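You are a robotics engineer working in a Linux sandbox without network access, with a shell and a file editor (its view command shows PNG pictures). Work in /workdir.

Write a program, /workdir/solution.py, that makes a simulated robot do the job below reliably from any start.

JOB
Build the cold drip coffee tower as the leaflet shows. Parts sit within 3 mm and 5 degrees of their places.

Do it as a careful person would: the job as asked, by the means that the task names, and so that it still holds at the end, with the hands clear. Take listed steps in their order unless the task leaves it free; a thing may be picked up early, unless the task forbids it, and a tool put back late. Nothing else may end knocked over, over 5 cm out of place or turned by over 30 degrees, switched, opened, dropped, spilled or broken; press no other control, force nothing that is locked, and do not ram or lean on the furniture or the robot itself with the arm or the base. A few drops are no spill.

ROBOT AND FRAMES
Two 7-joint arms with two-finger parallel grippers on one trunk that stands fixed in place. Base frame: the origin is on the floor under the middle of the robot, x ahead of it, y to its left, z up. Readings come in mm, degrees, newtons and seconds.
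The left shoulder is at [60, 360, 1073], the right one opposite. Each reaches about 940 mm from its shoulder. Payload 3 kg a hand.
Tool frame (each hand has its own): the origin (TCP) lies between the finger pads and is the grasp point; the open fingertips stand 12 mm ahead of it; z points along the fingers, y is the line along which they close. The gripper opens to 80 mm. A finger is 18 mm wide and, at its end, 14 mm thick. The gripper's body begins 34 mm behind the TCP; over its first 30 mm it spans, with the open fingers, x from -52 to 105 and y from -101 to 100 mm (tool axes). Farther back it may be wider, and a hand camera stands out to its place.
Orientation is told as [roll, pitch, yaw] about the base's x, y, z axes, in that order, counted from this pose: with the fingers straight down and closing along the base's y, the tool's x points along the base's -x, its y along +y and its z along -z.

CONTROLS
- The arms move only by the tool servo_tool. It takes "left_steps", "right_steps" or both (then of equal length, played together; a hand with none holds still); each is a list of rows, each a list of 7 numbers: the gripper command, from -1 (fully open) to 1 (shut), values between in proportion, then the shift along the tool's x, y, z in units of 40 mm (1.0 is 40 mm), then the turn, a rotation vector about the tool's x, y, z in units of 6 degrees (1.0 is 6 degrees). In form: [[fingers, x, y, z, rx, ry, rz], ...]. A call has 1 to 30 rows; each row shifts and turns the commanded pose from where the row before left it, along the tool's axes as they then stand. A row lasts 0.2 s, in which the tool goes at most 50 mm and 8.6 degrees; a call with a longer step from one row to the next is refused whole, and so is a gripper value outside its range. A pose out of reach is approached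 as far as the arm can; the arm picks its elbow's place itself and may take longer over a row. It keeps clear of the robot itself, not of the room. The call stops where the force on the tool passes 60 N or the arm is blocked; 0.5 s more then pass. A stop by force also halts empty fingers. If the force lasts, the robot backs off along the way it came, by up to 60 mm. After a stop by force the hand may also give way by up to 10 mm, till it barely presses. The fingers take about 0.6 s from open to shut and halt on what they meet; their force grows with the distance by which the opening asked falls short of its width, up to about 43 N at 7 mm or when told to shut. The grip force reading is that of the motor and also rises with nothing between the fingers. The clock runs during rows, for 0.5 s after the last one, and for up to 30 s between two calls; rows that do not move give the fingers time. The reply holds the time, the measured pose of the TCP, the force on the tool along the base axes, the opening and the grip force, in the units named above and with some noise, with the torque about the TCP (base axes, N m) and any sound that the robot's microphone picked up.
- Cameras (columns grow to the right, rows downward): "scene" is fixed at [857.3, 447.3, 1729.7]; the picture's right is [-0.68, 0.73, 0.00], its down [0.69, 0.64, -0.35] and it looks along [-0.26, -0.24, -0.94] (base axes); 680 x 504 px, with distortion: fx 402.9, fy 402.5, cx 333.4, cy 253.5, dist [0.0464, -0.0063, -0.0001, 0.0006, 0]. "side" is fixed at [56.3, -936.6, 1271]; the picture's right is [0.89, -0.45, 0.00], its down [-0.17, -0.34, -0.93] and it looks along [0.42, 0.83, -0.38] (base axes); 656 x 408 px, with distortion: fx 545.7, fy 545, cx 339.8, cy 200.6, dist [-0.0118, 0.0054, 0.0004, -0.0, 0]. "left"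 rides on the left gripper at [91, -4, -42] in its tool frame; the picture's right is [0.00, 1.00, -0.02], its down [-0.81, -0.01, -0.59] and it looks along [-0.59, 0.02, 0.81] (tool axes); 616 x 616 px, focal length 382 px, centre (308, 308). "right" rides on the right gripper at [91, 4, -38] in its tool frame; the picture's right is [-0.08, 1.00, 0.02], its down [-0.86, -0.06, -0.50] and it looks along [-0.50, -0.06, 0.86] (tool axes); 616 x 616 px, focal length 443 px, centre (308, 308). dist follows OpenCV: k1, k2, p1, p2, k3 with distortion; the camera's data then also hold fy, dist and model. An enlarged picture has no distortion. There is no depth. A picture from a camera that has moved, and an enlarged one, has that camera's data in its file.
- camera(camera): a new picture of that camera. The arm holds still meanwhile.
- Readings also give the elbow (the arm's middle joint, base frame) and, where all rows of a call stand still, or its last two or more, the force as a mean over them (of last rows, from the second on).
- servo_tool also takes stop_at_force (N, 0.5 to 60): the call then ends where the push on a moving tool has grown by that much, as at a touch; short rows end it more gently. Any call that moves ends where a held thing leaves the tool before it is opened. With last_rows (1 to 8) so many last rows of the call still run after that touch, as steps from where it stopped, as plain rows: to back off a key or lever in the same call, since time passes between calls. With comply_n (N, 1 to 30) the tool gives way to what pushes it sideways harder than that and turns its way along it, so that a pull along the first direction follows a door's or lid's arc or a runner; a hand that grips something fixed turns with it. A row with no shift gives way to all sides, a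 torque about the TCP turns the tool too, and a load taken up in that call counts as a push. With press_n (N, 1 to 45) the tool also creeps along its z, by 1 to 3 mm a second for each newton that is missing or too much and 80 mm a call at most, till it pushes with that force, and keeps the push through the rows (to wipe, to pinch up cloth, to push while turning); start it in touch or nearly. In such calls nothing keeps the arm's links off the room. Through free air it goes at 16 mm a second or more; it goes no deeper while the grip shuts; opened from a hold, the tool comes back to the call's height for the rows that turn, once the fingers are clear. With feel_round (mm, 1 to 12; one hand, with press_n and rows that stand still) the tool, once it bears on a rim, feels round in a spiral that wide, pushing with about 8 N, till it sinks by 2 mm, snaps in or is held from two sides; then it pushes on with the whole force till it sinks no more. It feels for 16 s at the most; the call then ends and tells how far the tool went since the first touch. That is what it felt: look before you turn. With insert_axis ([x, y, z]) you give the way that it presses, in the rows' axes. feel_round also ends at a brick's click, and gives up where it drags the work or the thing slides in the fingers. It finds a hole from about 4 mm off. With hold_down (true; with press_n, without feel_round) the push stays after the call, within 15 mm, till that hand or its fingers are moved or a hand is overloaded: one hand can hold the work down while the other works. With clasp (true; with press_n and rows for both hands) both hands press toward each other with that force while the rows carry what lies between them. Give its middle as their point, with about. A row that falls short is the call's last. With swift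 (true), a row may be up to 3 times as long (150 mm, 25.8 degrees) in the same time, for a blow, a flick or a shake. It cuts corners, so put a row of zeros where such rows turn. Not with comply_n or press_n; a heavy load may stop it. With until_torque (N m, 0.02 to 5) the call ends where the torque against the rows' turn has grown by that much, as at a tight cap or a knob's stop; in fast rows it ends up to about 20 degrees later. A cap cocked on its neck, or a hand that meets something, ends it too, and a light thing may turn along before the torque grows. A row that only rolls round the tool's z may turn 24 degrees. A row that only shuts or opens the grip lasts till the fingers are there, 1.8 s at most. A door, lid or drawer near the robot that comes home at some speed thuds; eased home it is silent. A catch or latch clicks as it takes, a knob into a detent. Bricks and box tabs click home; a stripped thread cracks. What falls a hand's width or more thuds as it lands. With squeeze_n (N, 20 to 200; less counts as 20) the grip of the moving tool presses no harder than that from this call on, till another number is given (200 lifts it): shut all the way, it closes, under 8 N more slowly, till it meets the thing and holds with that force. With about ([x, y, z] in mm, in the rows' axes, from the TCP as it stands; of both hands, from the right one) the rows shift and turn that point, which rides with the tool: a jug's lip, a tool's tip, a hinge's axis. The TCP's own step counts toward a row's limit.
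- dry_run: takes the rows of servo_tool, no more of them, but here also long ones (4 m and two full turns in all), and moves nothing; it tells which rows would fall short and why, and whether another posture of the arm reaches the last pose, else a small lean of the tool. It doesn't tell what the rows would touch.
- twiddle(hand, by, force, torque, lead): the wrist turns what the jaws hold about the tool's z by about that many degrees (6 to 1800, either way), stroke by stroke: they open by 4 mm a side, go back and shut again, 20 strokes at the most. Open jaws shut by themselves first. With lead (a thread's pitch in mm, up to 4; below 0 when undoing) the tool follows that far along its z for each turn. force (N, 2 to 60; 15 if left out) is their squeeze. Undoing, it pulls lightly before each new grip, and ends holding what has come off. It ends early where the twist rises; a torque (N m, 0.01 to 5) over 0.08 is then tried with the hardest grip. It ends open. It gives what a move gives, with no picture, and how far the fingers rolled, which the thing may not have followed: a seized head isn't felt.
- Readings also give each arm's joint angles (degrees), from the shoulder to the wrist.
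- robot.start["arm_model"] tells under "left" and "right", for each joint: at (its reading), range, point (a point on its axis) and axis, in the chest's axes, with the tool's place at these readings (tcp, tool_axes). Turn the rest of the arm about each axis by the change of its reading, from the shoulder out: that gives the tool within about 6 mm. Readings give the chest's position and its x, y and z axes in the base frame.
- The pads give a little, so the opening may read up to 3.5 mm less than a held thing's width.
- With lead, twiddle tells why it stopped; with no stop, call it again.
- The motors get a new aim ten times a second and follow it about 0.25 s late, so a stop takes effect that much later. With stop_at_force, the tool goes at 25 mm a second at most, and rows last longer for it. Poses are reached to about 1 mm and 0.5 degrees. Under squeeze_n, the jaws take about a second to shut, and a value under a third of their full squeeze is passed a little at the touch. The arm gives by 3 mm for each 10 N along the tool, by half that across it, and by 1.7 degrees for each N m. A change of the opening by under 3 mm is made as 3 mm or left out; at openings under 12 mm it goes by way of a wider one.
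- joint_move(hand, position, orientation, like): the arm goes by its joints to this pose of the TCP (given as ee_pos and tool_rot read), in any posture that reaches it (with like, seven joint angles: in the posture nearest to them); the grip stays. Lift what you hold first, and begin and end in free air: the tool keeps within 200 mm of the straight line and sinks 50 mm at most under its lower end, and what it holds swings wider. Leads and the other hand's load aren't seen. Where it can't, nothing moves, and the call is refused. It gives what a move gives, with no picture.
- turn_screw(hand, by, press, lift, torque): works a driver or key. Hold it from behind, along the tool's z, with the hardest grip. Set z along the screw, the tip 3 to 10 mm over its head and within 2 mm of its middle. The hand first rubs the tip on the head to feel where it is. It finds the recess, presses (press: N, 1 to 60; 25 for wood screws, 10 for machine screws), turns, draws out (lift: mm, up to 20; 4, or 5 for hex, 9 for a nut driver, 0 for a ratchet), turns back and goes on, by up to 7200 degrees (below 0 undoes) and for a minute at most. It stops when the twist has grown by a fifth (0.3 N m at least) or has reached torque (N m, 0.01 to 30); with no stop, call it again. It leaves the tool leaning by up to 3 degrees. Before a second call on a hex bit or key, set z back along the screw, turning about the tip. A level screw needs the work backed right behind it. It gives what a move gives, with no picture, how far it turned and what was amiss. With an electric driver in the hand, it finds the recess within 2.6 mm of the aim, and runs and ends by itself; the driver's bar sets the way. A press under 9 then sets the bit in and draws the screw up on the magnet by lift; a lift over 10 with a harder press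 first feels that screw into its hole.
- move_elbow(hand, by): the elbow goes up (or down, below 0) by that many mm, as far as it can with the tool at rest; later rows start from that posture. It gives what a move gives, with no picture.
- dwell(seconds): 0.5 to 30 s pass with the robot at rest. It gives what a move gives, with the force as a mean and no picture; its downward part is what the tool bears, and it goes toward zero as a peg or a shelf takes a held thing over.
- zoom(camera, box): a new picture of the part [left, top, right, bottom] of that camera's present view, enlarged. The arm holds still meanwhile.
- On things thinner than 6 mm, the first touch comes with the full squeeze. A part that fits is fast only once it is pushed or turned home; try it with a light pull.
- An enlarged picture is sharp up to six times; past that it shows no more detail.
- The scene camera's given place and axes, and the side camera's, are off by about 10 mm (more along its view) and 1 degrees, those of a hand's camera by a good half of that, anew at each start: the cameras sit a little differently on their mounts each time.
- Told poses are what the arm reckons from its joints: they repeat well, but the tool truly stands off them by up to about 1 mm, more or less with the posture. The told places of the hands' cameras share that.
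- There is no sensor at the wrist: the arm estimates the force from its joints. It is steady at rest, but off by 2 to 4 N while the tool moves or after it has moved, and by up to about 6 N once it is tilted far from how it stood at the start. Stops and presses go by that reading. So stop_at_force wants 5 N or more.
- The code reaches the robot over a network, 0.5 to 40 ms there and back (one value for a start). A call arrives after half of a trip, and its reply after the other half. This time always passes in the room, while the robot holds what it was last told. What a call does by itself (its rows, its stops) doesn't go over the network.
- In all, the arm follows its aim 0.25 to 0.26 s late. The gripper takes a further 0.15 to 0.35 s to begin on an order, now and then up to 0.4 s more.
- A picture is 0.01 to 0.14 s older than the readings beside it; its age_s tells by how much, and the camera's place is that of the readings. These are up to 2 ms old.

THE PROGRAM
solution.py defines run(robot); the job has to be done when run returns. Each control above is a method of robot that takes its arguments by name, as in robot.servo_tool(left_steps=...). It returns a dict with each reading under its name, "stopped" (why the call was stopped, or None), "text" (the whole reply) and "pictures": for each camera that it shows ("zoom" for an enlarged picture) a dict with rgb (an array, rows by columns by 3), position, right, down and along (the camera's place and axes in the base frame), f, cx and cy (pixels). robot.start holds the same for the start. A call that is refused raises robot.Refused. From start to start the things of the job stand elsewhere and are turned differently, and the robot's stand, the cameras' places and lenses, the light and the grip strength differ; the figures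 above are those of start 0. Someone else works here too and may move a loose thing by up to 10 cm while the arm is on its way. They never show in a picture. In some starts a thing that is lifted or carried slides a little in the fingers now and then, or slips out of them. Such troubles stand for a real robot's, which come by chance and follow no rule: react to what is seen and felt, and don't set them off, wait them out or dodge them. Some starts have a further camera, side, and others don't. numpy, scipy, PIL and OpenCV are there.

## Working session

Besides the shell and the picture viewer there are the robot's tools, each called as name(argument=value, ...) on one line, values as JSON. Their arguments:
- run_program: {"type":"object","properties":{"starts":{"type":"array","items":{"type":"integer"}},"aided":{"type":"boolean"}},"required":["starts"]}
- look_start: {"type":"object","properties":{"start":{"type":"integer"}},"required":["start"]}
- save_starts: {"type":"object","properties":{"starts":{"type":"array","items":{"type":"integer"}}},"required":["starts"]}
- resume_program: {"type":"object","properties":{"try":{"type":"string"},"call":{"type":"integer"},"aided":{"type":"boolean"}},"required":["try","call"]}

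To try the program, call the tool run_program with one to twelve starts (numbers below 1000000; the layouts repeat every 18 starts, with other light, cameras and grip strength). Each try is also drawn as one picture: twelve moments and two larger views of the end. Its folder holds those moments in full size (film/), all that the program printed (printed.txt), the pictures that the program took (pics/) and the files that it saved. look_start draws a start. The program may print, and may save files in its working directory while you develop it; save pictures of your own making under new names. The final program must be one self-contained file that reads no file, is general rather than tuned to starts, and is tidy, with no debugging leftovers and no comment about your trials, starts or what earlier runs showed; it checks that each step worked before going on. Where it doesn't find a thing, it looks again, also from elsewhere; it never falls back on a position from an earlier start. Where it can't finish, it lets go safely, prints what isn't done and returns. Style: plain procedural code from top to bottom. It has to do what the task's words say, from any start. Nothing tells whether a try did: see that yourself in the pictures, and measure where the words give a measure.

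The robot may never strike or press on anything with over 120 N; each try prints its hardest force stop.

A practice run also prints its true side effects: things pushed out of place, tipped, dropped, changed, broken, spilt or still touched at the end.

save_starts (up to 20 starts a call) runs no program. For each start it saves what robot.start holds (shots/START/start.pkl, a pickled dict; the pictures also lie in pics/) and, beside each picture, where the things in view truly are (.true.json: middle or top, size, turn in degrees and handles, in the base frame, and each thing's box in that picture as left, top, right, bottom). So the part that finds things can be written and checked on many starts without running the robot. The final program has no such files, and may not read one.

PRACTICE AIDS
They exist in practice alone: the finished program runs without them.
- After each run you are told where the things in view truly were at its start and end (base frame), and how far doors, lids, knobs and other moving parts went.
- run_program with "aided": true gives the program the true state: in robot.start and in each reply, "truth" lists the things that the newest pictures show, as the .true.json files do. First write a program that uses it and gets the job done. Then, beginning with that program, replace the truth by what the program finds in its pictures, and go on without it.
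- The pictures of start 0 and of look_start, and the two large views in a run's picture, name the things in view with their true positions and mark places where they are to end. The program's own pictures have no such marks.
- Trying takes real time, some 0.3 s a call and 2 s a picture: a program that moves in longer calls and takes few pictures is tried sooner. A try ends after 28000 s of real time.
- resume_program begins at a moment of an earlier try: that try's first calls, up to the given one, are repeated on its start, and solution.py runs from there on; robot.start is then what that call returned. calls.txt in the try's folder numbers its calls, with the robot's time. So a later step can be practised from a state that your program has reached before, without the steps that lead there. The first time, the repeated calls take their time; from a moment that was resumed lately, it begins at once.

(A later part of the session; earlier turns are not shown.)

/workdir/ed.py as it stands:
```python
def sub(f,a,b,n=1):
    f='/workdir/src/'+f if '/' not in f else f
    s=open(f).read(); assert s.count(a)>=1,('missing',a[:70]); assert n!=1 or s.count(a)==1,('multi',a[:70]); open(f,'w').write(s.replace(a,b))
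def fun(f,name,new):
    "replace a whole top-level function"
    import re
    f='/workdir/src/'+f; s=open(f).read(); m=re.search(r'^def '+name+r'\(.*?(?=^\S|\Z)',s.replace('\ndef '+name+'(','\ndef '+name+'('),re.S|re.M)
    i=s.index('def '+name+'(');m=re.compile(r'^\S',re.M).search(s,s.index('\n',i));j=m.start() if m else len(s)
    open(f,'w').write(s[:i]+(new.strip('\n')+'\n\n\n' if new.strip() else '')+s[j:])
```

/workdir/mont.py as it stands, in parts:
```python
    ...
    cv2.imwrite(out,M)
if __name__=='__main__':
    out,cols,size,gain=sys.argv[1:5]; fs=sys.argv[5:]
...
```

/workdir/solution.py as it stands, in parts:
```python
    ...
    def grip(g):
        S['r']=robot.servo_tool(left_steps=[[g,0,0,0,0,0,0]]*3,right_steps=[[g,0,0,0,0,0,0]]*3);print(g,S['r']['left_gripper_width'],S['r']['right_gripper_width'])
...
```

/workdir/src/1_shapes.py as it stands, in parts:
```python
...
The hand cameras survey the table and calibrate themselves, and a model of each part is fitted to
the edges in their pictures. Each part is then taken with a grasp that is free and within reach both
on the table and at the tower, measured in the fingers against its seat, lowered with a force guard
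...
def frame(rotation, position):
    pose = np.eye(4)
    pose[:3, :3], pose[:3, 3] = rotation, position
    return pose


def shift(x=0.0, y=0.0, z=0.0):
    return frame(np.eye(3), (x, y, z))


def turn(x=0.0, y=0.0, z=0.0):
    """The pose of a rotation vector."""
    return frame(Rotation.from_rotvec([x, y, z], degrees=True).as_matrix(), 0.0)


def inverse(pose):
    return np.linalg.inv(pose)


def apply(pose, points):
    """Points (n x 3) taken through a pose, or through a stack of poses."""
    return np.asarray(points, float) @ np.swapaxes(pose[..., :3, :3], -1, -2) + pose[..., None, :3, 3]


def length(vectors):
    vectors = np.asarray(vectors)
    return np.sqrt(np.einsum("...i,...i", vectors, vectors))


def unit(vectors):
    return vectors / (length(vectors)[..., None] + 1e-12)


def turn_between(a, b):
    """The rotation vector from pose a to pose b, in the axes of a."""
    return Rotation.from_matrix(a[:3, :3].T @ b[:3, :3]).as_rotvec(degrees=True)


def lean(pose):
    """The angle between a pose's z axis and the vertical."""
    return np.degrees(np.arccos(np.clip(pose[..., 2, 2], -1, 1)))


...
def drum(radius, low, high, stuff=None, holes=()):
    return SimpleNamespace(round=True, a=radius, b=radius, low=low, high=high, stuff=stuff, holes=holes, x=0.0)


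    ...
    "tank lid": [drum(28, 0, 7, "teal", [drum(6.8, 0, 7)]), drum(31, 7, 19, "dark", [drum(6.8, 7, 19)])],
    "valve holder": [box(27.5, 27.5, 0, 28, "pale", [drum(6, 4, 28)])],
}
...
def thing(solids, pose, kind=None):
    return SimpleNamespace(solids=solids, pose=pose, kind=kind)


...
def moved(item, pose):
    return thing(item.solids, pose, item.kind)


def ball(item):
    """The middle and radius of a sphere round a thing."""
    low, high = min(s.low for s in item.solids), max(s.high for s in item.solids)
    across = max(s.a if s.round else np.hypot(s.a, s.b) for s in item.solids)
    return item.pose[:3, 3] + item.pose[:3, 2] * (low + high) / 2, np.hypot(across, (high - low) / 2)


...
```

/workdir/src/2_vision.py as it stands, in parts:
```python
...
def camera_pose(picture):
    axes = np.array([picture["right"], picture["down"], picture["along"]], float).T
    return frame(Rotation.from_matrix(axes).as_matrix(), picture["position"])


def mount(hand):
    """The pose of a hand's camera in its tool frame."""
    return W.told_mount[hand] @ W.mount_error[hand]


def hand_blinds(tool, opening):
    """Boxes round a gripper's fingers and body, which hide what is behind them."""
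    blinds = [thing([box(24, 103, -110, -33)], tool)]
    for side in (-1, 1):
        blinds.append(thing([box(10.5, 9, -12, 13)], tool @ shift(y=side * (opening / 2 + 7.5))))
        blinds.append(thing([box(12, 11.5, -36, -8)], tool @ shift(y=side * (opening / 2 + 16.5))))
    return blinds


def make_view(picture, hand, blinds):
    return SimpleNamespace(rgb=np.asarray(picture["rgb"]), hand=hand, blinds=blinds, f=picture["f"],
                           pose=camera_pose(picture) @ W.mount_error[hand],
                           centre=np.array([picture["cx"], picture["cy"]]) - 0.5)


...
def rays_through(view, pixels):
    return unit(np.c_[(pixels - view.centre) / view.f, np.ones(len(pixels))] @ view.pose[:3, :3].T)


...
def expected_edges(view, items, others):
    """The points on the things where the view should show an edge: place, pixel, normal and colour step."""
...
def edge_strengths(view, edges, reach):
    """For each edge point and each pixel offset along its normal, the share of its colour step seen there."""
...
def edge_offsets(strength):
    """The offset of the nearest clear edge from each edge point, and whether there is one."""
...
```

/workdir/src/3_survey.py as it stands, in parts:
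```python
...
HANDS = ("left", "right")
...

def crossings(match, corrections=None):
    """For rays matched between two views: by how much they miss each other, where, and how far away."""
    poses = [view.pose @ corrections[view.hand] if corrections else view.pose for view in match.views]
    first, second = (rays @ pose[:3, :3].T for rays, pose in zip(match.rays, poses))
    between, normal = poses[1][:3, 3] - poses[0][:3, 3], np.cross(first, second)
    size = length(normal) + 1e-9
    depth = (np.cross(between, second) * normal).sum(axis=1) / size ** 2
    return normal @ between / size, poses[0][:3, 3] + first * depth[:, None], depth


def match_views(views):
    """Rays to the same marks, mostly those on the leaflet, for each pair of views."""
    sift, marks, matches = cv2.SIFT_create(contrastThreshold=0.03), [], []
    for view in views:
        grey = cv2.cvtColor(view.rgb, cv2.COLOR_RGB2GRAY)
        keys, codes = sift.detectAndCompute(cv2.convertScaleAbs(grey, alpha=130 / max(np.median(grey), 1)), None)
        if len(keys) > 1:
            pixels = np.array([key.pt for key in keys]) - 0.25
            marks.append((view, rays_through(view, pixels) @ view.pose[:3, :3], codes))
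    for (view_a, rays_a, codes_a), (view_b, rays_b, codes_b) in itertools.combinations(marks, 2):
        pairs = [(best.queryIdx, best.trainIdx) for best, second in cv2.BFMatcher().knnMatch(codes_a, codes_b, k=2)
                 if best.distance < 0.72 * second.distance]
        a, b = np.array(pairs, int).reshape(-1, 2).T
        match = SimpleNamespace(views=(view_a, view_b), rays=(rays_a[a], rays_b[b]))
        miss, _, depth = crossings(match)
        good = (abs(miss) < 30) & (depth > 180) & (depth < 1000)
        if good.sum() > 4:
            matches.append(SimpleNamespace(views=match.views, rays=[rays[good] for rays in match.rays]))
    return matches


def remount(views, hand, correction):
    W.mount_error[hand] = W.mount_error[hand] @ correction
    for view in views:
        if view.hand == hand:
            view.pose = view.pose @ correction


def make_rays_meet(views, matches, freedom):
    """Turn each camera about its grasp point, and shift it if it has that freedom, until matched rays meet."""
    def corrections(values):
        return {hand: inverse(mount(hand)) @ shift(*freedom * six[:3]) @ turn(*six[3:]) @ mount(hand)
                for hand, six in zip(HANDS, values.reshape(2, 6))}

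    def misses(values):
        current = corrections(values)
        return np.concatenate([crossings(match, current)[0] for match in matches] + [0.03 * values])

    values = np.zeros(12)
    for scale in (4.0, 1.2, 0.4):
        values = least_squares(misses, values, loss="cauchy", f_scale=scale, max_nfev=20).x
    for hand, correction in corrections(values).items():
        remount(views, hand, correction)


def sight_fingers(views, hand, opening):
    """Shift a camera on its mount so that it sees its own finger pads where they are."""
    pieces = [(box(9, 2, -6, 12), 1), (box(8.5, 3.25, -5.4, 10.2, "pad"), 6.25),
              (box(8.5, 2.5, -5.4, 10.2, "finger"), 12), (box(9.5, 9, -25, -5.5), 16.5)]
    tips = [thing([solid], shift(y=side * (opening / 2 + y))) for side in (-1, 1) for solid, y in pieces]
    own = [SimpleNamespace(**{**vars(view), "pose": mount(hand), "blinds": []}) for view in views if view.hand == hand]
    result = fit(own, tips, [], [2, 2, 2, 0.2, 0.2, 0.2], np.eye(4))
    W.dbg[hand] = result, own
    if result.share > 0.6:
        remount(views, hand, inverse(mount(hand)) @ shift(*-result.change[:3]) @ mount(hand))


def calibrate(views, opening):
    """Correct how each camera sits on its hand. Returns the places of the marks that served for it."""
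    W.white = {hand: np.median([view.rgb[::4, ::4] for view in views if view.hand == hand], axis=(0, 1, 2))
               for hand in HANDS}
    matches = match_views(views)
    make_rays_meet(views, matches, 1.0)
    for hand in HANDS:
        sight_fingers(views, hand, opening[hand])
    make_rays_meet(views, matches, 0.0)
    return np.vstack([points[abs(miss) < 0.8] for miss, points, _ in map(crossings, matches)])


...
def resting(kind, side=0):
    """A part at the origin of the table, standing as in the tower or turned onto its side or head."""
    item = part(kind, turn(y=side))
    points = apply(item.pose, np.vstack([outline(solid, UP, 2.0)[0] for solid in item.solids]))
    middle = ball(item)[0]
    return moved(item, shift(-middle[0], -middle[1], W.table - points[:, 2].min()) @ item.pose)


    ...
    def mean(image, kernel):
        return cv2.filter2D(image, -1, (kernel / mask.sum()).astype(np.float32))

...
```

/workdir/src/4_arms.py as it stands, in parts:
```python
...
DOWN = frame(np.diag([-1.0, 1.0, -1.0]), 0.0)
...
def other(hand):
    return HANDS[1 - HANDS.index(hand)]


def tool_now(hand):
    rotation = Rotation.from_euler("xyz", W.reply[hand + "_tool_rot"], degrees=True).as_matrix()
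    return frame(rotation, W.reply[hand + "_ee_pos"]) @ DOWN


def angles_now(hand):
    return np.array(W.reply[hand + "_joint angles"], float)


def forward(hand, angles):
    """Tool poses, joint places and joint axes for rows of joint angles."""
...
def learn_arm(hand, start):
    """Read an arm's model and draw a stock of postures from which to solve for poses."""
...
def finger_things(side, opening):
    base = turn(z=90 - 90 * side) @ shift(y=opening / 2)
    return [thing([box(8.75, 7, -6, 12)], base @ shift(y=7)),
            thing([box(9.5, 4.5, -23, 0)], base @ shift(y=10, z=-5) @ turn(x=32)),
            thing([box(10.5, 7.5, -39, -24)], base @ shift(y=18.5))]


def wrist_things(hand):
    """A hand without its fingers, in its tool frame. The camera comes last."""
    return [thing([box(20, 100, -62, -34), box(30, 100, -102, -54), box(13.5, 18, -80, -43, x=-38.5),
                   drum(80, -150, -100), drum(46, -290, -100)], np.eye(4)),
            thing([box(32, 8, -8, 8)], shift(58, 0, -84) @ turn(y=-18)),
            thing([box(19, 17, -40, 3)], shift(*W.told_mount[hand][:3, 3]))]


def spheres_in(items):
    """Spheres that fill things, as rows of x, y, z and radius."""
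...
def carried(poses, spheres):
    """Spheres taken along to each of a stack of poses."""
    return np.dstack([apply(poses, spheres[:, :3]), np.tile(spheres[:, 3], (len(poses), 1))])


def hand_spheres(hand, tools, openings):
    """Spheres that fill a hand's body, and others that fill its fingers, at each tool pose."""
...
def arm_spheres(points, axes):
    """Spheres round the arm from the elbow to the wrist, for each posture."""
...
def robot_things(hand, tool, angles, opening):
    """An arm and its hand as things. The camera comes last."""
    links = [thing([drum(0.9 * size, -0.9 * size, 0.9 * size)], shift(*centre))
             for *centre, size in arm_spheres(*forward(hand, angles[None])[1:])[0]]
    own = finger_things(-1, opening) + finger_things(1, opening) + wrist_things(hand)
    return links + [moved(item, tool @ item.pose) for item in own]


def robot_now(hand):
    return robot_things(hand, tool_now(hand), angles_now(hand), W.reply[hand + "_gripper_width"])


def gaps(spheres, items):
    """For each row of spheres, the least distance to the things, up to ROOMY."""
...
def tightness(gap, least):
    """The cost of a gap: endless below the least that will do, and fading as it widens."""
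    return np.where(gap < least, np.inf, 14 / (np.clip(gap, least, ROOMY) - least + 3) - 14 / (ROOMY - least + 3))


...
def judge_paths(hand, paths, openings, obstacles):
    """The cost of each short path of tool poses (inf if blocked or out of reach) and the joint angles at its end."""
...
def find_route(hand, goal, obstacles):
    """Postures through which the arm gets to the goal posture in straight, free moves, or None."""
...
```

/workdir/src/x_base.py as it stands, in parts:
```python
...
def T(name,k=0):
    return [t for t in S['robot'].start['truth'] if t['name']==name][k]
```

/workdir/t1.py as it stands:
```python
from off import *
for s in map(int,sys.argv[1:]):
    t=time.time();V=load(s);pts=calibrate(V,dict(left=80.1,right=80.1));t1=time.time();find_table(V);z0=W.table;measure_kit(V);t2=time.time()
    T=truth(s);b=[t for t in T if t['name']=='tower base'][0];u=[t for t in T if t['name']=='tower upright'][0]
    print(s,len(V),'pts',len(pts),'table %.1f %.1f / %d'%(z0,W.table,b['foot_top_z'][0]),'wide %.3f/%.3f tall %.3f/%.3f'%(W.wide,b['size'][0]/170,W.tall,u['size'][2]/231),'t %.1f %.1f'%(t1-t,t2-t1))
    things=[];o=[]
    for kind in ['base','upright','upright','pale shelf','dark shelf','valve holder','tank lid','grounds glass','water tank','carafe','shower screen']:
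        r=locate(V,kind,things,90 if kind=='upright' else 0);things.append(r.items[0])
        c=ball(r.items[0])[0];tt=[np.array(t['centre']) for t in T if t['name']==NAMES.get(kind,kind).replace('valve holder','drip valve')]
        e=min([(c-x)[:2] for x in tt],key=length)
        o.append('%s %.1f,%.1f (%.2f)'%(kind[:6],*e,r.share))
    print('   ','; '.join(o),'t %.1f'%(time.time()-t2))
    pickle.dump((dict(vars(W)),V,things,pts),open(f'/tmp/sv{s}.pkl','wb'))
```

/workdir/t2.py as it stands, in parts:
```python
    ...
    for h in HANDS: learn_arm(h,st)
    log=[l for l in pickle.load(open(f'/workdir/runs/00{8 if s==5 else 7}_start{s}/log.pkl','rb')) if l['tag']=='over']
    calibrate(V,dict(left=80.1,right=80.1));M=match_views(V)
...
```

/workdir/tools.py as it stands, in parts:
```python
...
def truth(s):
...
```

```bash
cd /workdir && cat > /tmp/e.py <<'EOF'
import sys;sys.path.insert(0,'/workdir')
from ed import *
fun('2_vision.py','hand_blinds','')
fun('2_vision.py','mount','''
def mount(hand):
    """The pose of a hand's camera in its tool frame."""
    return shift(*W.trim[hand][:3]) @ turn(*W.trim[hand][3:6]) @ W.told_mount[hand]


def sag(hand, angles):
    """For rows of joint readings, how the tool stands off its told pose through the joints' small offsets."""
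    poses = forward(hand, np.vstack([angles, angles + W.trim[hand][6:]]))[0]
    return inverse(poses[:len(angles)]) @ poses[len(angles):]


def pose_views(views):
    """Set where the views were truly taken from."""
    for hand in {view.hand for view in views}:
        own = [view for view in views if view.hand == hand]
        for view, pose in zip(own, sag(hand, np.array([view.angles for view in own])) @ mount(hand)):
            view.pose = view.tool @ pose
''')
fun('2_vision.py','make_view','''
def make_view(picture, hand):
    view = SimpleNamespace(rgb=np.asarray(picture["rgb"]), hand=hand, angles=angles_now(hand), f=picture["f"],
                           tool=camera_pose(picture) @ inverse(W.told_mount[hand]),
                           centre=np.array([picture["cx"], picture["cy"]]) - 0.5,
                           blinds=robot_now(other(hand)) + robot_now(hand)[-9:-2])
    pose_views([view])
    return view
''')
fun('3_survey.py','crossings','''
def crossings(views, seen_by, rays):
    """For pairs of rays from two views each: by how much they miss each other, where, and how far away."""
    poses = np.array([view.pose for view in views])[seen_by]
    first, second = np.einsum("nkij,nkj->kni", poses[..., :3, :3], rays)
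    between, normal = poses[:, 1, :3, 3] - poses[:, 0, :3, 3], np.cross(first, second)
    size = length(normal) + 1e-9
    depth = (np.cross(between, second) * normal).sum(axis=1) / size ** 2
    return (normal * between).sum(axis=1) / size, poses[:, 0, :3, 3] + first * depth[:, None], depth
''')
fun('3_survey.py','match_views','''
def match_views(views):
    """Marks seen in two views, mostly those on the leaflet: the views' numbers and the rays in their frames."""
    sift, marks, seen_by, rays = cv2.SIFT_create(contrastThreshold=0.03), [], [], []
    for number, view in enumerate(views):
        grey = cv2.cvtColor(view.rgb, cv2.COLOR_RGB2GRAY)
        keys, codes = sift.detectAndCompute(cv2.convertScaleAbs(grey, alpha=130 / max(np.median(grey), 1)), None)
        if len(keys) > 1:
            pixels = np.array([key.pt for key in keys]) - 0.25
            marks.append((number, rays_through(view, pixels) @ view.pose[:3, :3], codes))
    for (a, rays_a, codes_a), (b, rays_b, codes_b) in itertools.combinations(marks, 2):
        for best, second in cv2.BFMatcher().knnMatch(codes_a, codes_b, k=2):
            if best.distance < 0.72 * second.distance:
                seen_by.append((a, b))
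                rays.append((rays_a[best.queryIdx], rays_b[best.trainIdx]))
    seen_by, rays = np.array(seen_by), np.array(rays)
    miss, _, depth = crossings(views, seen_by, rays)
    good = (abs(miss) < 30) & (depth > 180) & (depth < 1000)
    return seen_by[good], rays[good]
''')
fun('3_survey.py','remount','')
fun('3_survey.py','make_rays_meet','''
def make_rays_meet(views, matches, free, tolerances):
    """Adjust the free trims (camera shift, camera turn, joint offsets) until matched rays meet."""
    stiffness = np.tile(np.repeat([0.003, 0.01, 0.7], [3, 3, 7])[free], 2)

    def misses(values):
        W.trim["left"][free], W.trim["right"][free] = values.reshape(2, -1)
        pose_views(views)
        return np.r_[crossings(views, *matches)[0], np.tile(stiffness * values, 100)]

    for tolerance in tolerances:
        values = np.concatenate([W.trim[hand][free] for hand in HANDS])
        misses(least_squares(misses, values, loss="cauchy", f_scale=tolerance, max_nfev=12).x)
''')
sub('3_survey.py','''    W.dbg[hand] = result, own
    if result.share > 0.6:
        remount(views, hand, inverse(mount(hand)) @ shift(*-result.change[:3]) @ mount(hand))''','''    if result.share > 0.6:
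        W.trim[hand][:3] -= result.change[:3]''')
sub('3_survey.py','def sight_fingers(views, hand, opening):','def sight_fingers(views, hand):')
sub('3_survey.py','''    tips = [thing([solid], shift(y=side * (opening / 2 + y))) for side in (-1, 1) for solid, y in pieces]''','''    half = W.reply[hand + "_gripper_width"] / 2
    tips = [thing([solid], shift(y=side * (half + y))) for side in (-1, 1) for solid, y in pieces]''')
fun('3_survey.py','calibrate','''
def calibrate(views):
    """Find how each camera sits on its hand and how each joint is off. Returns the places of the marks used."""
    W.white = {hand: np.median([view.rgb[::4, ::4] for view in views if view.hand == hand], axis=(0, 1, 2))
               for hand in HANDS}
    matches = match_views(views)
    make_rays_meet(views, matches, slice(0, 6), (4.0, 1.2))
    make_rays_meet(views, matches, slice(0, 12), (0.5,))
    for hand in HANDS:
        sight_fingers(views, hand)
    make_rays_meet(views, matches, slice(3, 12), (0.8, 0.4))
    miss, points, _ = crossings(views, *matches)
    return points[abs(miss) < 0.8]


def find_leaflet(marks):
    """A slab round the leaflet, from the plane that holds most of the marks above the table."""
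    marks = marks[abs(marks[:, 2] - W.table - 180) < 160]
    trios = marks[W.random.integers(len(marks), size=(200, 3))]
    normals = np.cross(trios[:, 1] - trios[:, 0], trios[:, 2] - trios[:, 0])
    on_plane = abs(np.einsum("tnc,tc->tn", marks - trios[:, :1], normals)) < 2.5 * length(normals)[:, None]
    marks = marks[on_plane[on_plane.sum(axis=1).argmax()]]
    marks = marks[cKDTree(marks).query(marks, [12])[0][:, 0] < 45]
    normal = np.linalg.svd(marks - marks.mean(axis=0), full_matrices=False)[2][2]
    normal *= np.sign(normal[0])
    across = unit(np.cross(UP, normal))
    pose = frame(np.c_[normal, across, np.cross(normal, across)], marks.mean(axis=0))
    local = apply(inverse(pose), marks)
    (_, right, low), (_, left, high) = local.min(axis=0), local.max(axis=0)
    return thing([box(50, (left - right) / 2 + 20, low - 60, high + 25, x=50)], pose @ shift(y=(left + right) / 2))
''')
sub('4_arms.py','''    return frame(rotation, W.reply[hand + "_ee_pos"]) @ DOWN
''','''    return frame(rotation, W.reply[hand + "_ee_pos"]) @ DOWN @ sag(hand, angles_now(hand)[None])[0]
''')
EOF
python3 /tmp/e.py
cat > src/5_plan.py <<'EOF'
# ---------------------------------------------------------------------------------------------
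# Choosing hands and grasps
# ---------------------------------------------------------------------------------------------

# In the leaflet's order: the height of each part's seat over the table, the heights over that seat
# at which it enters a close fit, and the parts that it fits into.
STEPS = {
    "upright": SimpleNamespace(height=7, gates=[21], mates=["base"]),
    "carafe": SimpleNamespace(height=24, gates=[4], mates=["base"]),
    "pale shelf": SimpleNamespace(height=122, gates=[116, 95], mates=["upright"]),
    "grounds glass": SimpleNamespace(height=126, gates=[10], mates=["pale shelf"]),
    "shower screen": SimpleNamespace(height=168, gates=[20], mates=["grounds glass", "pale shelf"]),
    "dark shelf": SimpleNamespace(height=217, gates=[21], mates=["upright"]),
    "water tank": SimpleNamespace(height=221, gates=[10], mates=["dark shelf"]),
    "drip valve": SimpleNamespace(height=211, gates=[98, 24], mates=["water tank", "dark shelf"]),
    "tank lid": SimpleNamespace(height=302, gates=[37, 7], mates=["drip valve", "water tank", "dark shelf"]),
}


def grasp(place, width, tilt, cost=0.0):
    """A grasp with the pads' middle at a place in the part's frame, closing along its y and tilted about it."""
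    return SimpleNamespace(pose=place @ DOWN @ turn(y=tilt) @ shift(z=-3), width=width, cost=cost)


def pad_drop(tilt):
    """How far the lowest corner of a tilted pad lies under its middle."""
    return 9 * np.cos(np.radians(tilt)) + 8.75 * abs(np.sin(np.radians(tilt)))


def grasps_of(kind):
    wide, tall, slants = W.wide, W.tall, (-45, -30, -15, 0, 15, 30, 45)
    if kind == "upright":
        edge_grasps = [grasp(shift(z=z * tall) @ turn(y=90) @ shift(z=pad_drop(tilt) + 1.2 - 6 * wide) @ turn(z=yaw),
                             60 * wide, tilt, (tilt / 50) ** 2 + abs(z - 90) / 60)
                       for z in (65, 95) for yaw in (0, 180) for tilt in slants]
        return edge_grasps + [grasp(shift(z=z * tall) @ turn(z=90), 12 * wide, tilt, 0.5)
                              for z in (140, 205) for tilt in range(-90, 91, 30)]
    if kind.endswith("shelf"):
        edge_grasps = [grasp(shift(x * wide, 0, pad_drop(tilt) + 1.2), 60 * wide, tilt, (tilt / 50) ** 2 + abs(x) / 50)
                       for x in (-68, -35, 0, 35, 68) for tilt in slants]
        return edge_grasps + [grasp(shift(x * wide, y * wide, 7 * tall) @ turn(z=yaw) @ turn(y=90) @ turn(z=roll),
                                    14 * tall, 0)
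                              for x, y, yaws in ((73, 0, (-30, 0, 30)), (33, 21, (60, 90, 120)), (-33, 21, (60, 90, 120)),
                                                 (73, 23, (45,)), (-73, 23, (135,))) for yaw in yaws for roll in (-90, 90)]
    tilts = range(-90, 91, 15)
    if kind == "shower screen":
        return [grasp(shift(z=20 * tall + pad_drop(tilt) - abs(tilt) / 15), 8 * wide, tilt, (tilt / 30) ** 2)
                for tilt in slants]
    if kind == "tank lid":
        return [grasp(shift(z=7.5 * tall + pad_drop(tilt)), 62 * wide, tilt, (tilt / 70) ** 2) for tilt in tilts]
    holds = {"carafe": ((76, 47), (30, 60)), "grounds glass": ((52, 54), (24, 54)),
             "water tank": ((76, 62), (40, 62)), "drip valve": ((118, 12), (65, 6))}[kind]
    return [grasp(shift(-short * np.sign(-tilt), 0, z * tall), width * wide, tilt, 0.5 * rank + short / 6)
            for rank, (z, width) in enumerate(holds) for tilt in tilts
            for short in ((0, 2.5, 5) if kind == "carafe" and not rank and abs(tilt) > 40 else (0,))]


def symmetries(kind, step=15):
    """The turns that leave a part as it is."""
    return np.array([turn(z=yaw) for yaw in range(0, 360, step if SHAPES[kind][0].round else 180)])


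def open_for(grasps, spare):
    return np.array([min(max(option.width, 8) + spare, 80) for option in grasps])


def raised(poses, height, back=0.0):
    """Tool poses lifted and drawn back along the tool."""
    return shift(z=height) @ poses @ shift(z=-back)


def surroundings(name):
    return [item for key, item in W.items.items() if key != name] + W.fixtures


def obstacles_for(hand, name):
    """What is in a hand's way while it handles a part and the other hand watches."""
    angles = W.post[other(hand)]
    return surroundings(name) + robot_things(other(hand), forward(other(hand), angles[None])[0][0], angles, 80)


def best_turns(hand, grasps, turns, costs, ends):
    """For each grasp, the cheapest of its symmetric turns."""
    best = costs.reshape(len(grasps), -1).argmin(axis=1)
    return [SimpleNamespace(hand=hand, grasp=option, turn=turns[k], cost=costs[row * len(turns) + k] + option.cost / 2,
                            angles=ends[row * len(turns) + k]) for row, (option, k) in enumerate(zip(grasps, best))]


def pick_options(hand, name, grasps, pose):
    turns = symmetries(W.items[name].kind)
    tools = np.concatenate([pose @ turns @ option.pose for option in grasps])
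    paths = np.stack([tools, raised(tools, 50), raised(tools, 20, 15), raised(tools, 45, 35)], axis=1)
    openings = np.repeat(open_for(grasps, 12), len(turns))
    return best_turns(hand, grasps, turns, *judge_paths(hand, paths, openings, obstacles_for(hand, name)))


def hover_height(kind):
    return STEPS[kind].gates[0] * W.tall + 6


def place_options(hand, name, grasps, seat):
    item = W.items[name]
    turns, hover = symmetries(item.kind), hover_height(item.kind)
    tools = np.concatenate([seat @ turns @ option.pose for option in grasps])
    stations = (0, 0), (5, 30), (10, 60), (hover / 2, 0), (hover, 0), (hover + 12, 30), (hover + 25, 60)
    paths = np.stack([raised(tools, *station) for station in stations], axis=1)
    costs, ends = judge_paths(hand, paths, np.repeat(open_for(grasps, 3), len(turns)), obstacles_for(hand, name))
    live, spheres = np.flatnonzero(np.isfinite(costs)), spheres_in([moved(item, seat)])
    for station in (-2, -1) if len(live) else ():
        load = carried(paths[live, station] @ inverse(tools[live]), spheres)
        costs[live] += tightness(gaps(load, surroundings(name)), 4) / 2
    return best_turns(hand, grasps, turns, costs, ends)


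def cheapest(options, count):
    return sorted((option for option in options if np.isfinite(option.cost)), key=lambda option: option.cost)[:count]


def pairings(kind, giver, given, grasps):
    """For each grasp, its cheapest turn in which the other hand can take the part from the giver."""
    turns, taker = symmetries(kind, 45), other(giver)
    tools = np.concatenate([inverse(given.pose) @ turns @ option.pose for option in grasps])
    opening, openings = open_for([given], 12)[0], np.repeat(open_for(grasps, 12), len(turns))
    in_the_way = wrist_things(giver) + finger_things(-1, opening) + finger_things(1, opening)
    gap = np.min([gaps(np.hstack(hand_spheres(taker, poses, openings)), in_the_way)
                  for poses in (tools, tools @ shift(z=-40), shift(z=40) @ tools)], axis=0)
    costs = 2 * tightness(gap, 4) + 4 * np.maximum(tools[:, 2, 2], 0) ** 2
    return best_turns(taker, grasps, turns, costs, tools)


def meeting(name, giver, given, taken):
    """Where in the air two hands best meet with these grasps: the giver's and the taker's postures and the cost."""
    item, taker, count = W.items[name], other(giver), 200
    rotations = Rotation.from_quat(W.random.normal(size=(count, 4)) * ((0, 0, 1, 1) if item.solids[0].round else 1))
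    places = W.random.uniform((400, -130, W.table + 180), (640, 160, W.table + 420), (count, 3))
    poses = np.array([frame(rotation, place) for rotation, place in zip(rotations.as_matrix(), places)])
    offers, takes = poses @ given.pose, poses @ taken.turn @ taken.grasp.pose
    opening = np.full(count, 80.0)
    giving = judge_paths(giver, np.stack([offers @ shift(z=-60), offers], axis=1), opening, surroundings(name))
    taking = judge_paths(taker, np.stack([takes, takes @ shift(z=-60)], axis=1), opening, surroundings(name))
    found = []
    for k in np.argsort(giving[0] + taking[0])[:5]:
        cost = giving[0][k] + taking[0][k]
        for first, second, angles, across in ((giver, taker, giving[1][k], taking[1][k]),
                                              (taker, giver, taking[1][k], giving[1][k])):
            body = robot_things(first, (offers if first == giver else takes)[k], angles, 80)
            cost += 2 * tightness(gaps(arm_spheres(*forward(second, across[None])[1:]), body), 15)[0]
        found.append(SimpleNamespace(**{**vars(taken), "cost": cost / 2, "offer": giving[1][k], "angles": taking[1][k]}))
    return min(found, key=lambda option: option.cost)


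def plan(name, seat):
    """The cheapest way to get a part to its seat: a pick, any handovers and the placing. Empty if there is none."""
    item = W.items[name]
    grasps = grasps_of(item.kind)
    body = np.hstack(hand_spheres("left", np.array([option.pose for option in grasps]), open_for(grasps, 12)))
    grasps = list(itertools.compress(grasps, gaps(body, [moved(item, np.eye(4))]) > 2))
    picks, places, ways = {}, {}, []
    for hand in HANDS:
        own = [W.held[hand].grasp] if hand in W.held else []
        places[hand] = place_options(hand, name, own + grasps, seat)
        picks[hand] = ([SimpleNamespace(hand=hand, grasp=option, cost=0.0) for option in own] if W.held else
                       pick_options(hand, name, grasps, item.pose))
        ways += zip(picks[hand], places[hand])

    def total(way):
        return sum(move.cost for move in way) + 1.5 * (len(way) - 2) if way else np.inf

    best = min(ways, key=total)
    for handovers in (1, 2):
        if total(best) < 3 + 3 * handovers:
            break
        ways = []
        for hand in HANDS:
            ends = cheapest(places[other(hand) if handovers == 1 else hand], 14 if handovers == 1 else 4)
            backward = [pairings(item.kind, hand, end.grasp, grasps) for end in ends if handovers == 2]
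            for pick in cheapest(picks[hand], 12 // handovers if ends else 0):
                if handovers == 1:
                    passes = pairings(item.kind, hand, pick.grasp, [end.grasp for end in ends])
                    ways += [(pick, taken, end) for taken, end in zip(passes, ends)]
                    continue
                passes = pairings(item.kind, hand, pick.grasp, grasps)
                ways += [(pick, taken, SimpleNamespace(hand=hand, grasp=end.grasp, turn=inverse(back.turn), cost=back.cost), end)
                         for end, backs in zip(ends, backward) for taken, back in zip(passes, backs)]
        for way in sorted(ways, key=total)[:6]:
            if total(way) + handovers < total(best):
                met = [meeting(name, before.hand, before.grasp, taken) for before, taken in zip(way, way[1:-1])]
                for move, taken in zip(met, way[1:]):
                    move.cost += taken.cost
                best = min(best, (way[0], *met, way[-1]), key=total)
    return (best if np.isfinite(total(best)) else ()), total(best)


EOF
cat > off.py <<'EOF'
import glob,pickle,time,sys
import tools
from tools import truth,mont
exec(compile(''.join(open(f).read() for f in sorted(glob.glob('/workdir/src/[0-9]_*.py'))),'/tmp/all.py','exec'))
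open('/tmp/all.py','w').write(''.join(open(f).read() for f in sorted(glob.glob('/workdir/src/[0-9]_*.py'))))
np.set_printoptions(suppress=True,precision=2,linewidth=200,legacy='1.25')
NAMES={'base':'tower base','upright':'tower upright','carafe':'glass carafe'}
def boot(s):
    st=W.reply=pickle.load(open(f'/workdir/shots/{s}/start.pkl','rb'));W.arms={};W.held={}
    W.random=np.random.default_rng(0);W.trim={h:np.zeros(13) for h in HANDS}
    for h in HANDS: learn_arm(h,st)
    W.told_mount={h:inverse(tool_now(h))@camera_pose(st['pictures'][h]) for h in HANDS}
def load(s):
    boot(s);V=[]
    for l in pickle.load(open(f'/workdir/runs/00{8 if s==5 else 7}_start{s}/log.pkl','rb')):
        if l['tag']=='over': W.reply=l['r'];V.append(make_view(l['pic'],l['h']))
    return V
def draw(view,items,others=(),k=2,crop=True,gain=None):
    e=expected_edges(view,items,others)
    im=np.clip(view.rgb[...,::-1]*(gain or 150/W.white[view.hand].mean()),0,255).astype(np.uint8)
    lo,hi=np.zeros(2,int),np.array(im.shape[1::-1])
    if crop and len(e.points):
        c=(e.pixels.min(0)+e.pixels.max(0))/2;r=np.ptp(e.pixels,axis=0).max()/2+14
        lo=np.maximum(c-r,0).astype(int);hi=np.minimum(c+r,hi).astype(int)
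    im=im[lo[1]:hi[1],lo[0]:hi[0]];k=900/max(im.shape[:2]);im=cv2.resize(im,None,fx=k,fy=k,interpolation=cv2.INTER_CUBIC)
    if len(e.points):
        o,c=edge_offsets(edge_strengths(view,e,6))
        for p,oo,cc in zip(e.pixels,o,c):
            cv2.circle(im,tuple(np.rint((p-lo+.5)*k-.5).astype(int).tolist()),2,(0,255,0) if cc and abs(oo)<1.5 else (0,0,255),-1)
    return im
STARTS=[0,1,2,3,5,6,8,10,11,12,14,15,16]
def sv(s):
    w,V,things,pts=pickle.load(open(f'/tmp/sv{s}.pkl','rb'));vars(W).update(w);return V,things,pts
EOF
sed -i 's/calibrate(V,dict(left=80.1,right=80.1))/calibrate(V)/' t1.py
python3 - <<'EOF'
s=open('/workdir/t1.py').read()
s=s.replace("    things=[];o=[]","    things=[];lf=find_leaflet(pts);o=['leaf w %.0f top %.0f'%(2*lf.solids[0].b,(lf.pose@shift(z=lf.solids[0].high))[2,3]-W.table)]")
s=s.replace("o.append('%s %.1f,%.1f (%.2f)'%(kind[:6],*e,r.share))","o.append('%s %.1f'%(kind[:2],length(e)))")
s=s.replace("    pickle.dump","    for v in V: del v.features\n    pickle.dump")
open('/workdir/t1.py','w').write(s)
EOF
export OMP_NUM_THREADS=1; (python3 t1.py 0 1 2 3 5 6 8 > /tmp/a.txt &  python3 t1.py 10 11 12 14 15 16 > /tmp/b.txt; wait); cat /tmp/a.txt /tmp/b.txt
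```

```text
0 12 pts 2087 table 687.3 690.2 / 691 wide 0.909/0.924 tall 0.933/0.935 t 2.6 9.3
    leaf w 438 top 287; ba 0.2; up 0.2; up 1.1; pa 0.4; da 0.6; va 0.2; ta 0.3; gr 0.7; wa 0.6; ca 0.6; sh 0.9 t 15.9
1 12 pts 2142 table 636.3 639.1 / 639 wide 0.894/0.900 tall 0.907/0.909 t 2.8 9.7
    leaf w 390 top 261; ba 0.5; up 1.0; up 1.2; pa 0.3; da 0.7; va 1.1; ta 0.2; gr 0.4; wa 0.6; ca 0.1; sh 0.4 t 16.5
2 12 pts 2981 table 760.8 763.1 / 763 wide 1.111/1.118 tall 0.979/0.983 t 2.7 10.1
    leaf w 460 top 301; ba 0.1; up 0.1; up 0.6; pa 0.9; da 0.9; va 0.3; ta 0.3; gr 0.5; wa 1.4; ca 0.9; sh 0.4 t 17.0
3 12 pts 2488 table 752.2 753.0 / 753 wide 1.050/1.065 tall 1.113/1.117 t 2.6 10.9
    leaf w 480 top 313; ba 0.9; up 1.0; up 1.4; pa 0.8; da 0.7; va 0.4; ta 0.8; gr 0.5; wa 0.4; ca 1.1; sh 4.8 t 17.6
5 12 pts 2280 table 754.5 754.7 / 754 wide 1.097/1.106 tall 1.153/1.156 t 2.4 10.1
    leaf w 472 top 316; ba 0.2; up 1.2; up 1.5; pa 0.7; da 0.7; va 1.5; ta 0.7; gr 0.6; wa 0.2; ca 0.2; sh 0.7 t 17.0
6 12 pts 2358 table 836.4 837.4 / 837 wide 1.006/1.012 tall 1.032/1.039 t 2.6 9.7
    leaf w 491 top 278; ba 0.3; up 1.7; up 1.1; pa 0.4; da 0.1; va 0.3; ta 0.5; gr 0.5; wa 1.0; ca 0.6; sh 4.9 t 16.4
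8 12 pts 2702 table 802.2 803.4 / 804 wide 1.061/1.065 tall 1.002/1.004 t 2.5 10.0
    leaf w 434 top 287; ba 1.3; up 1.5; up 1.5; pa 1.0; da 0.7; va 0.5; ta 1.0; gr 0.4; wa 0.4; ca 1.3; sh 0.8 t 16.3
10 12 pts 2185 table 703.2 705.7 / 707 wide 0.891/0.894 tall 0.979/0.987 t 2.5 9.9
    leaf w 423 top 254; ba 1.0; up 0.7; up 1.4; pa 0.7; da 1.1; va 0.9; ta 1.2; gr 1.4; wa 0.5; ca 0.6; sh 5.6 t 16.4
11 12 pts 2696 table 771.3 774.5 / 774 wide 0.895/0.900 tall 0.912/0.913 t 2.7 10.2
    leaf w 453 top 266; ba 0.7; up 1.3; up 0.9; pa 0.8; da 0.2; va 0.5; ta 0.6; gr 0.9; wa 0.8; ca 0.3; sh 0.7 t 15.8
12 12 pts 1640 table 715.0 719.0 / 719 wide 0.871/0.882 tall 0.867/0.874 t 2.6 9.5
    leaf w 425 top 288; ba 1.1; up 1.5; up 1.7; pa 1.3; da 0.8; va 1.4; ta 0.7; gr 0.7; wa 0.8; ca 1.4; sh 1.1 t 15.7
14 12 pts 2759 table 713.9 716.7 / 718 wide 0.937/0.941 tall 0.883/0.887 t 3.1 10.0
    leaf w 427 top 285; ba 0.8; up 0.4; up 1.7; pa 0.5; da 1.0; va 1.3; ta 0.4; gr 0.5; wa 0.3; ca 0.4; sh 0.7 t 16.6
15 12 pts 2427 table 790.5 792.4 / 791 wide 0.992/1.000 tall 1.032/1.039 t 2.4 9.8
    leaf w 452 top 274; ba 0.4; up 0.7; up 1.1; pa 1.1; da 0.4; va 1.4; ta 1.3; gr 0.3; wa 0.7; ca 0.5; sh 0.6 t 16.5
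16 12 pts 1950 table 837.2 839.7 / 840 wide 0.982/0.994 tall 1.132/1.134 t 2.3 10.2
    leaf w 491 top 287; ba 0.5; up 0.9; up 0.8; pa 0.5; da 0.9; va 0.5; ta 0.9; gr 0.4; wa 0.5; ca 0.5; sh 1.3 t 17.7
```

```bash
cd /workdir && cat > src/6_moves.py <<'EOF'
# ---------------------------------------------------------------------------------------------
# Moving and looking
# ---------------------------------------------------------------------------------------------

class Setback(Exception):
    """A step went wrong in a way that another attempt may mend."""


def command(control, **arguments):
    """Run a control, keep its readings and move held parts along. Tells whether it was stopped."""
    try:
        W.reply = getattr(W.robot, control)(**arguments)
    except W.robot.Refused as refusal:
        raise Setback(f"a move was refused ({refusal})")
    for hand, hold in W.held.items():
        W.items[hold.name] = moved(W.items[hold.name], tool_now(hand) @ inverse(hold.pose))
    return bool(W.reply["stopped"])


def set_opening(hand, opening):
    W.grip[hand] = float(np.clip(1 - opening / 40, -1, 1))
    command("servo_tool", **{hand + "_steps": [[W.grip[hand], 0, 0, 0, 0, 0, 0]] * 4})


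def glide(hand, target, step=12.0, force=None):
    """Move the tool straight to a pose, by so much a row. Tells whether it met something on the way."""
    start = tool_now(hand)
    way, spin = target[:3, 3] - start[:3, 3], turn_between(start, target)
    count = int(max(length(way) / step, length(spin) / 2)) + 1
    rows = [np.r_[W.grip[hand], way @ (start @ turn(*spin * k / count))[:3, :3] / count / 40, spin / count / 6].tolist()
            for k in range(count)]
    guard = {"stop_at_force": force} if force else {}
    return any(command("servo_tool", **{hand + "_steps": rows[k:k + 30]}, **guard) for k in range(0, count, 30))


def settle(hand, target):
    """Bring the tool exactly to a pose close by."""
    for _ in range(3):
        tool = tool_now(hand)
        if length(target[:3, 3] - tool[:3, 3]) < 0.25 and length(turn_between(tool, target)) < 0.25:
            break
        glide(hand, target, 6)


def swing(hand, angles):
    tool = forward(hand, angles[None])[0][0]
    orientation = Rotation.from_matrix((tool @ DOWN)[:3, :3]).as_euler("xyz", degrees=True)
    if command("joint_move", hand=hand, position=tool[:3, 3].tolist(), orientation=orientation.tolist(),
               like=angles.tolist()):
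        raise Setback("the arm was stopped on its way")


def check_grip(hand):
    if hand in W.held and W.reply[hand + "_gripper_width"] < 1.5:
        raise Setback(f"the {W.held.pop(hand).name} slipped out of the fingers")


def travel(hand, goal):
    """Take an arm through free air to a posture."""
    if abs(goal - angles_now(hand)).max() < 8 and length((forward(hand, goal[None])[0][0] - tool_now(hand))[:, 3]) < 4:
        return
    obstacles = surroundings(W.held[hand].name if hand in W.held else None) + robot_now(other(hand))
    for _ in range(3):
        route = find_route(hand, goal, obstacles)
        if route is not None:
            break
    else:
        raise Setback("there is no free route")
    for angles in route:
        start = angles_now(hand)
        for stop in np.linspace(start, angles, int(abs(angles - start).max() / 100) + 2)[1:]:
            swing(hand, stop)
            check_grip(hand)


def look(hand, spot=None, radius=None):
    """A view from a hand's camera: all that it sees, or enlarged to a sphere round a spot."""
    size, focal = W.lens[hand]
    local = UP if spot is None else apply(inverse(tool_now(hand) @ mount(hand)), [spot])[0]
    half = size if spot is None else int(max(focal * radius * length(local) / max(local[2], 1) ** 2, size / 12))
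    if half > 0.45 * size:
        return make_view(W.robot.camera(camera=hand)["pictures"][hand], hand)
    column, row = np.clip(focal * local[:2] / local[2] + size / 2, half, size - half).astype(int).tolist()
    reply = W.robot.zoom(camera=hand, box=[column - half, row - half, column + half, row + half])
    return make_view(reply["pictures"]["zoom"], hand)


def viewpoint(hand, eyes, spot, dislike, obstacles):
    """The best posture in which a hand's camera looks from one of the eye points at a spot, or None."""
    along = unit(spot - eyes)
    right = unit(np.cross(W.random.normal(size=eyes.shape), along))
    cameras = np.array([frame(np.c_[x, np.cross(z, x), z], eye) for x, z, eye in zip(right, along, eyes)])
    tools = cameras @ turn(x=-6) @ inverse(mount(hand))
    costs, angles = judge_paths(hand, tools[:, None], np.full(len(tools), 80.0), obstacles)
    costs = costs + dislike(tools[:, :3, 3])
    return angles[costs.argmin()] if np.isfinite(costs.min()) else None


def choose_posts():
    """For each hand, a posture out of the way from which it watches the tower."""
    tower = W.items["base"].pose[:3, 3] + 170 * UP
    for hand, side in zip(HANDS, (1, -1)):
        def in_the_way(places):
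            return (np.maximum(380 - length((places - tower)[:, :2]), 0) / 40 + np.maximum(places[:, 0] - 380, 0) / 100
                    + np.maximum(330 - side * places[:, 1], 0) / 100)

        eyes = W.random.uniform((280, 220, W.table + 280), (500, 440, W.table + 480), (400, 3)) * (1, side, 1)
        W.post[hand] = viewpoint(hand, eyes, tower, in_the_way, surroundings(None))


def room_limits():
    """The robot's own stand, and the left side of the room beyond the kit, where a door and its lever are."""
    edge = max(620, 120 + max(ball(item)[0][1] for item in W.items.values()))
    stand = [thing([drum(110, 600, 1180)], shift(60, side * 360)) for side in (-1, 1)]
    return stand + [thing([box(90, 120, 0, 1900), box(190, 520, 0, 760)], shift()),
                    thing([box(900, 100, 0, 2000)], shift(500, edge + 100)),
                    thing([box(160, 100, 190, 400)], shift(390, edge + 25, W.table))]


def seat_of(name):
    return W.items["base"].pose @ shift(W.sides.get(name, 0) * SLOT * W.wide, 0, STEPS[W.items[name].kind].height * W.tall)


EOF
cat > t3.py <<'EOF'
from off import *
def layout(s):
    boot(s);T=truth(s)
    for t in truth(s+18):
        if not any(t['name']==u['name'] and length(np.subtract(t['centre'],u['centre']))<25 for u in T): T.append(t)
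    g=lambda n:[t for t in T if t['name']==NAMES.get(n,n)]
    b=g('base')[0];W.table=b['foot_top_z'][0];W.wide=b['size'][0]/170;W.tall=g('upright')[0]['size'][2]/231
    W.items={}
    for k in SHAPES:
        for i,t in enumerate(g(k) or (g('drip valve') if k=='valve holder' else [])):
            it=resting(k,90 if k=='upright' else 0)
            W.items[k+(' %d'%(i+1) if k=='upright' else '')]=moved(it,shift(*t['centre'][:2],4*W.tall*(k=='drip valve'))@turn(z=t['yaw'])@it.pose)
    W.fixtures=room_limits()
    x=max(860,max(ball(i)[0][0]+ball(i)[1]*.8+15 for i in W.items.values() if abs(ball(i)[0][1]-150)<210))
    try:
        w,_,_,pts=pickle.load(open(f'/tmp/sv{s}.pkl','rb'));W.fixtures.append(find_leaflet(pts))
    except FileNotFoundError: W.fixtures.append(thing([box(50,220,-30,300,x=50)],shift(x,150,W.table)@turn(y=20)))
    W.room=SimpleNamespace(corner=np.zeros(3),cell=1000,spare=np.full((2,2,2),200.));W.post={};choose_posts()
def desc(m,it):
    g=m.grasp.pose;return '%s[%d,%d,%d t%d %s w%d]%.1f'%(m.hand[0],*g[:3,3],180-lean(g),'^' if g[2,0]>.01 else 'v' if g[2,0]<-.01 else '-',m.grasp.width,m.cost)
if __name__=='__main__':
  for s in map(int,sys.argv[1:]):
    layout(s);b=W.items['base'].pose;t=time.time()
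    print(s,'base',b[:2,3],'yaw %d wide %.2f tall %.2f'%(np.degrees(np.arctan2(b[1,0],b[0,0])),W.wide,W.tall),[forward(h,W.post[h][None])[0][0][:3,3].round()-W.table*UP for h in HANDS])
    far=int(np.sign(b[:2,0]@(b[:2,3]-(60,360))));W.sides={'upright 1':far,'upright 2':-far};o=[]
    for name in ['upright 1','upright 2']+list(STEPS)[1:]:
        if name not in W.items: continue
        way,c=plan(name,seat_of(name))
        o.append(name[:2]+' %.1f'%c+(' '+' '.join(desc(m,0) for m in way) if c>6 else ''))
        W.items[name]=moved(W.items[name],seat_of(name))
    print('    ','; '.join(o),'t %.0f'%(time.time()-t),flush=True)
EOF
export OMP_NUM_THREADS=1; (python3 t3.py 0 1 2 > /tmp/a.txt 2>&1 &  python3 t3.py 3 4 5 > /tmp/b.txt 2>&1; wait); cat /tmp/a.txt /tmp/b.txt
```

```text
0 base [718.  95.] yaw -94 wide 0.92 tall 0.94 [array([432., 350., 469.]), array([ 390., -417.,  342.])]
     up 3.0; up 1.7; ca 7.1 l[7,0,72 t59 ^ w43]0.8 l[7,0,72 t59 ^ w43]6.3; pa 6.4 l[-63,0,15 t15 v w55]1.5 r[30,22,6 t89 - w13]0.5 r[30,22,6 t89 - w13]2.9; gr 1.6; sh 5.7; da 0.7; wa 0.5; dr 1.6; ta 2.2 t 4
1 base [753. 113.] yaw -160 wide 0.90 tall 0.91 [array([424., 335., 485.]), array([ 380., -402.,  335.])]
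     up 3.2; up 3.9; ca inf ; pa 4.4; gr 1.9; sh inf ; da 2.6; wa 0.7; dr 1.9; ta 2.6 t 4
2 base [730.  76.] yaw 113 wide 1.12 tall 0.98 [array([396., 372., 435.]), array([ 385., -412.,  332.])]
     up 1.8; up 1.5; ca 5.0; pa 5.7; gr 2.3; sh 5.0; da 1.9; wa 0.7; dr 2.1; ta 2.2 t 3
3 base [799. -36.] yaw -95 wide 1.06 tall 1.12 [array([435., 360., 467.]), array([ 405., -393.,  472.])]
     up 4.9; up 3.1; ca 4.3; pa 5.3; gr 3.2; sh 5.2; da inf ; wa 0.5; dr 1.3; ta 2.5 t 3
4 base [724. 143.] yaw -87 wide 1.11 tall 1.10 [array([388., 335., 449.]), array([ 387., -396.,  336.])]
     up 1.7; up 7.8 l[9,0,70 t120 v w66]4.4 r[0,2,227 t59 ^ w13]0.7 r[0,2,227 t59 ^ w13]1.1; ca 4.0; pa inf ; gr 2.6; sh 6.5 r[-1,0,34 t30 v w8]1.0 r[-1,0,34 t30 v w8]5.5; da 1.6; wa inf ; dr 1.7; ta 2.5 t 4
5 base [804.  32.] yaw 172 wide 1.11 tall 1.16 [array([434., 355., 479.]), array([ 388., -416.,  334.])]
     up 2.7; up 2.6; ca 5.0; pa 4.9; gr 4.4; sh 5.7; da 9.5 l[-37,0,15 t15 ^ w66]4.5 r[82,27,8 t89 - w16]0.7 l[0,0,15 t15 v w66]0.6 l[0,0,15 t15 v w66]0.7; wa 0.7; dr 1.5; ta 2.5 t 4
```

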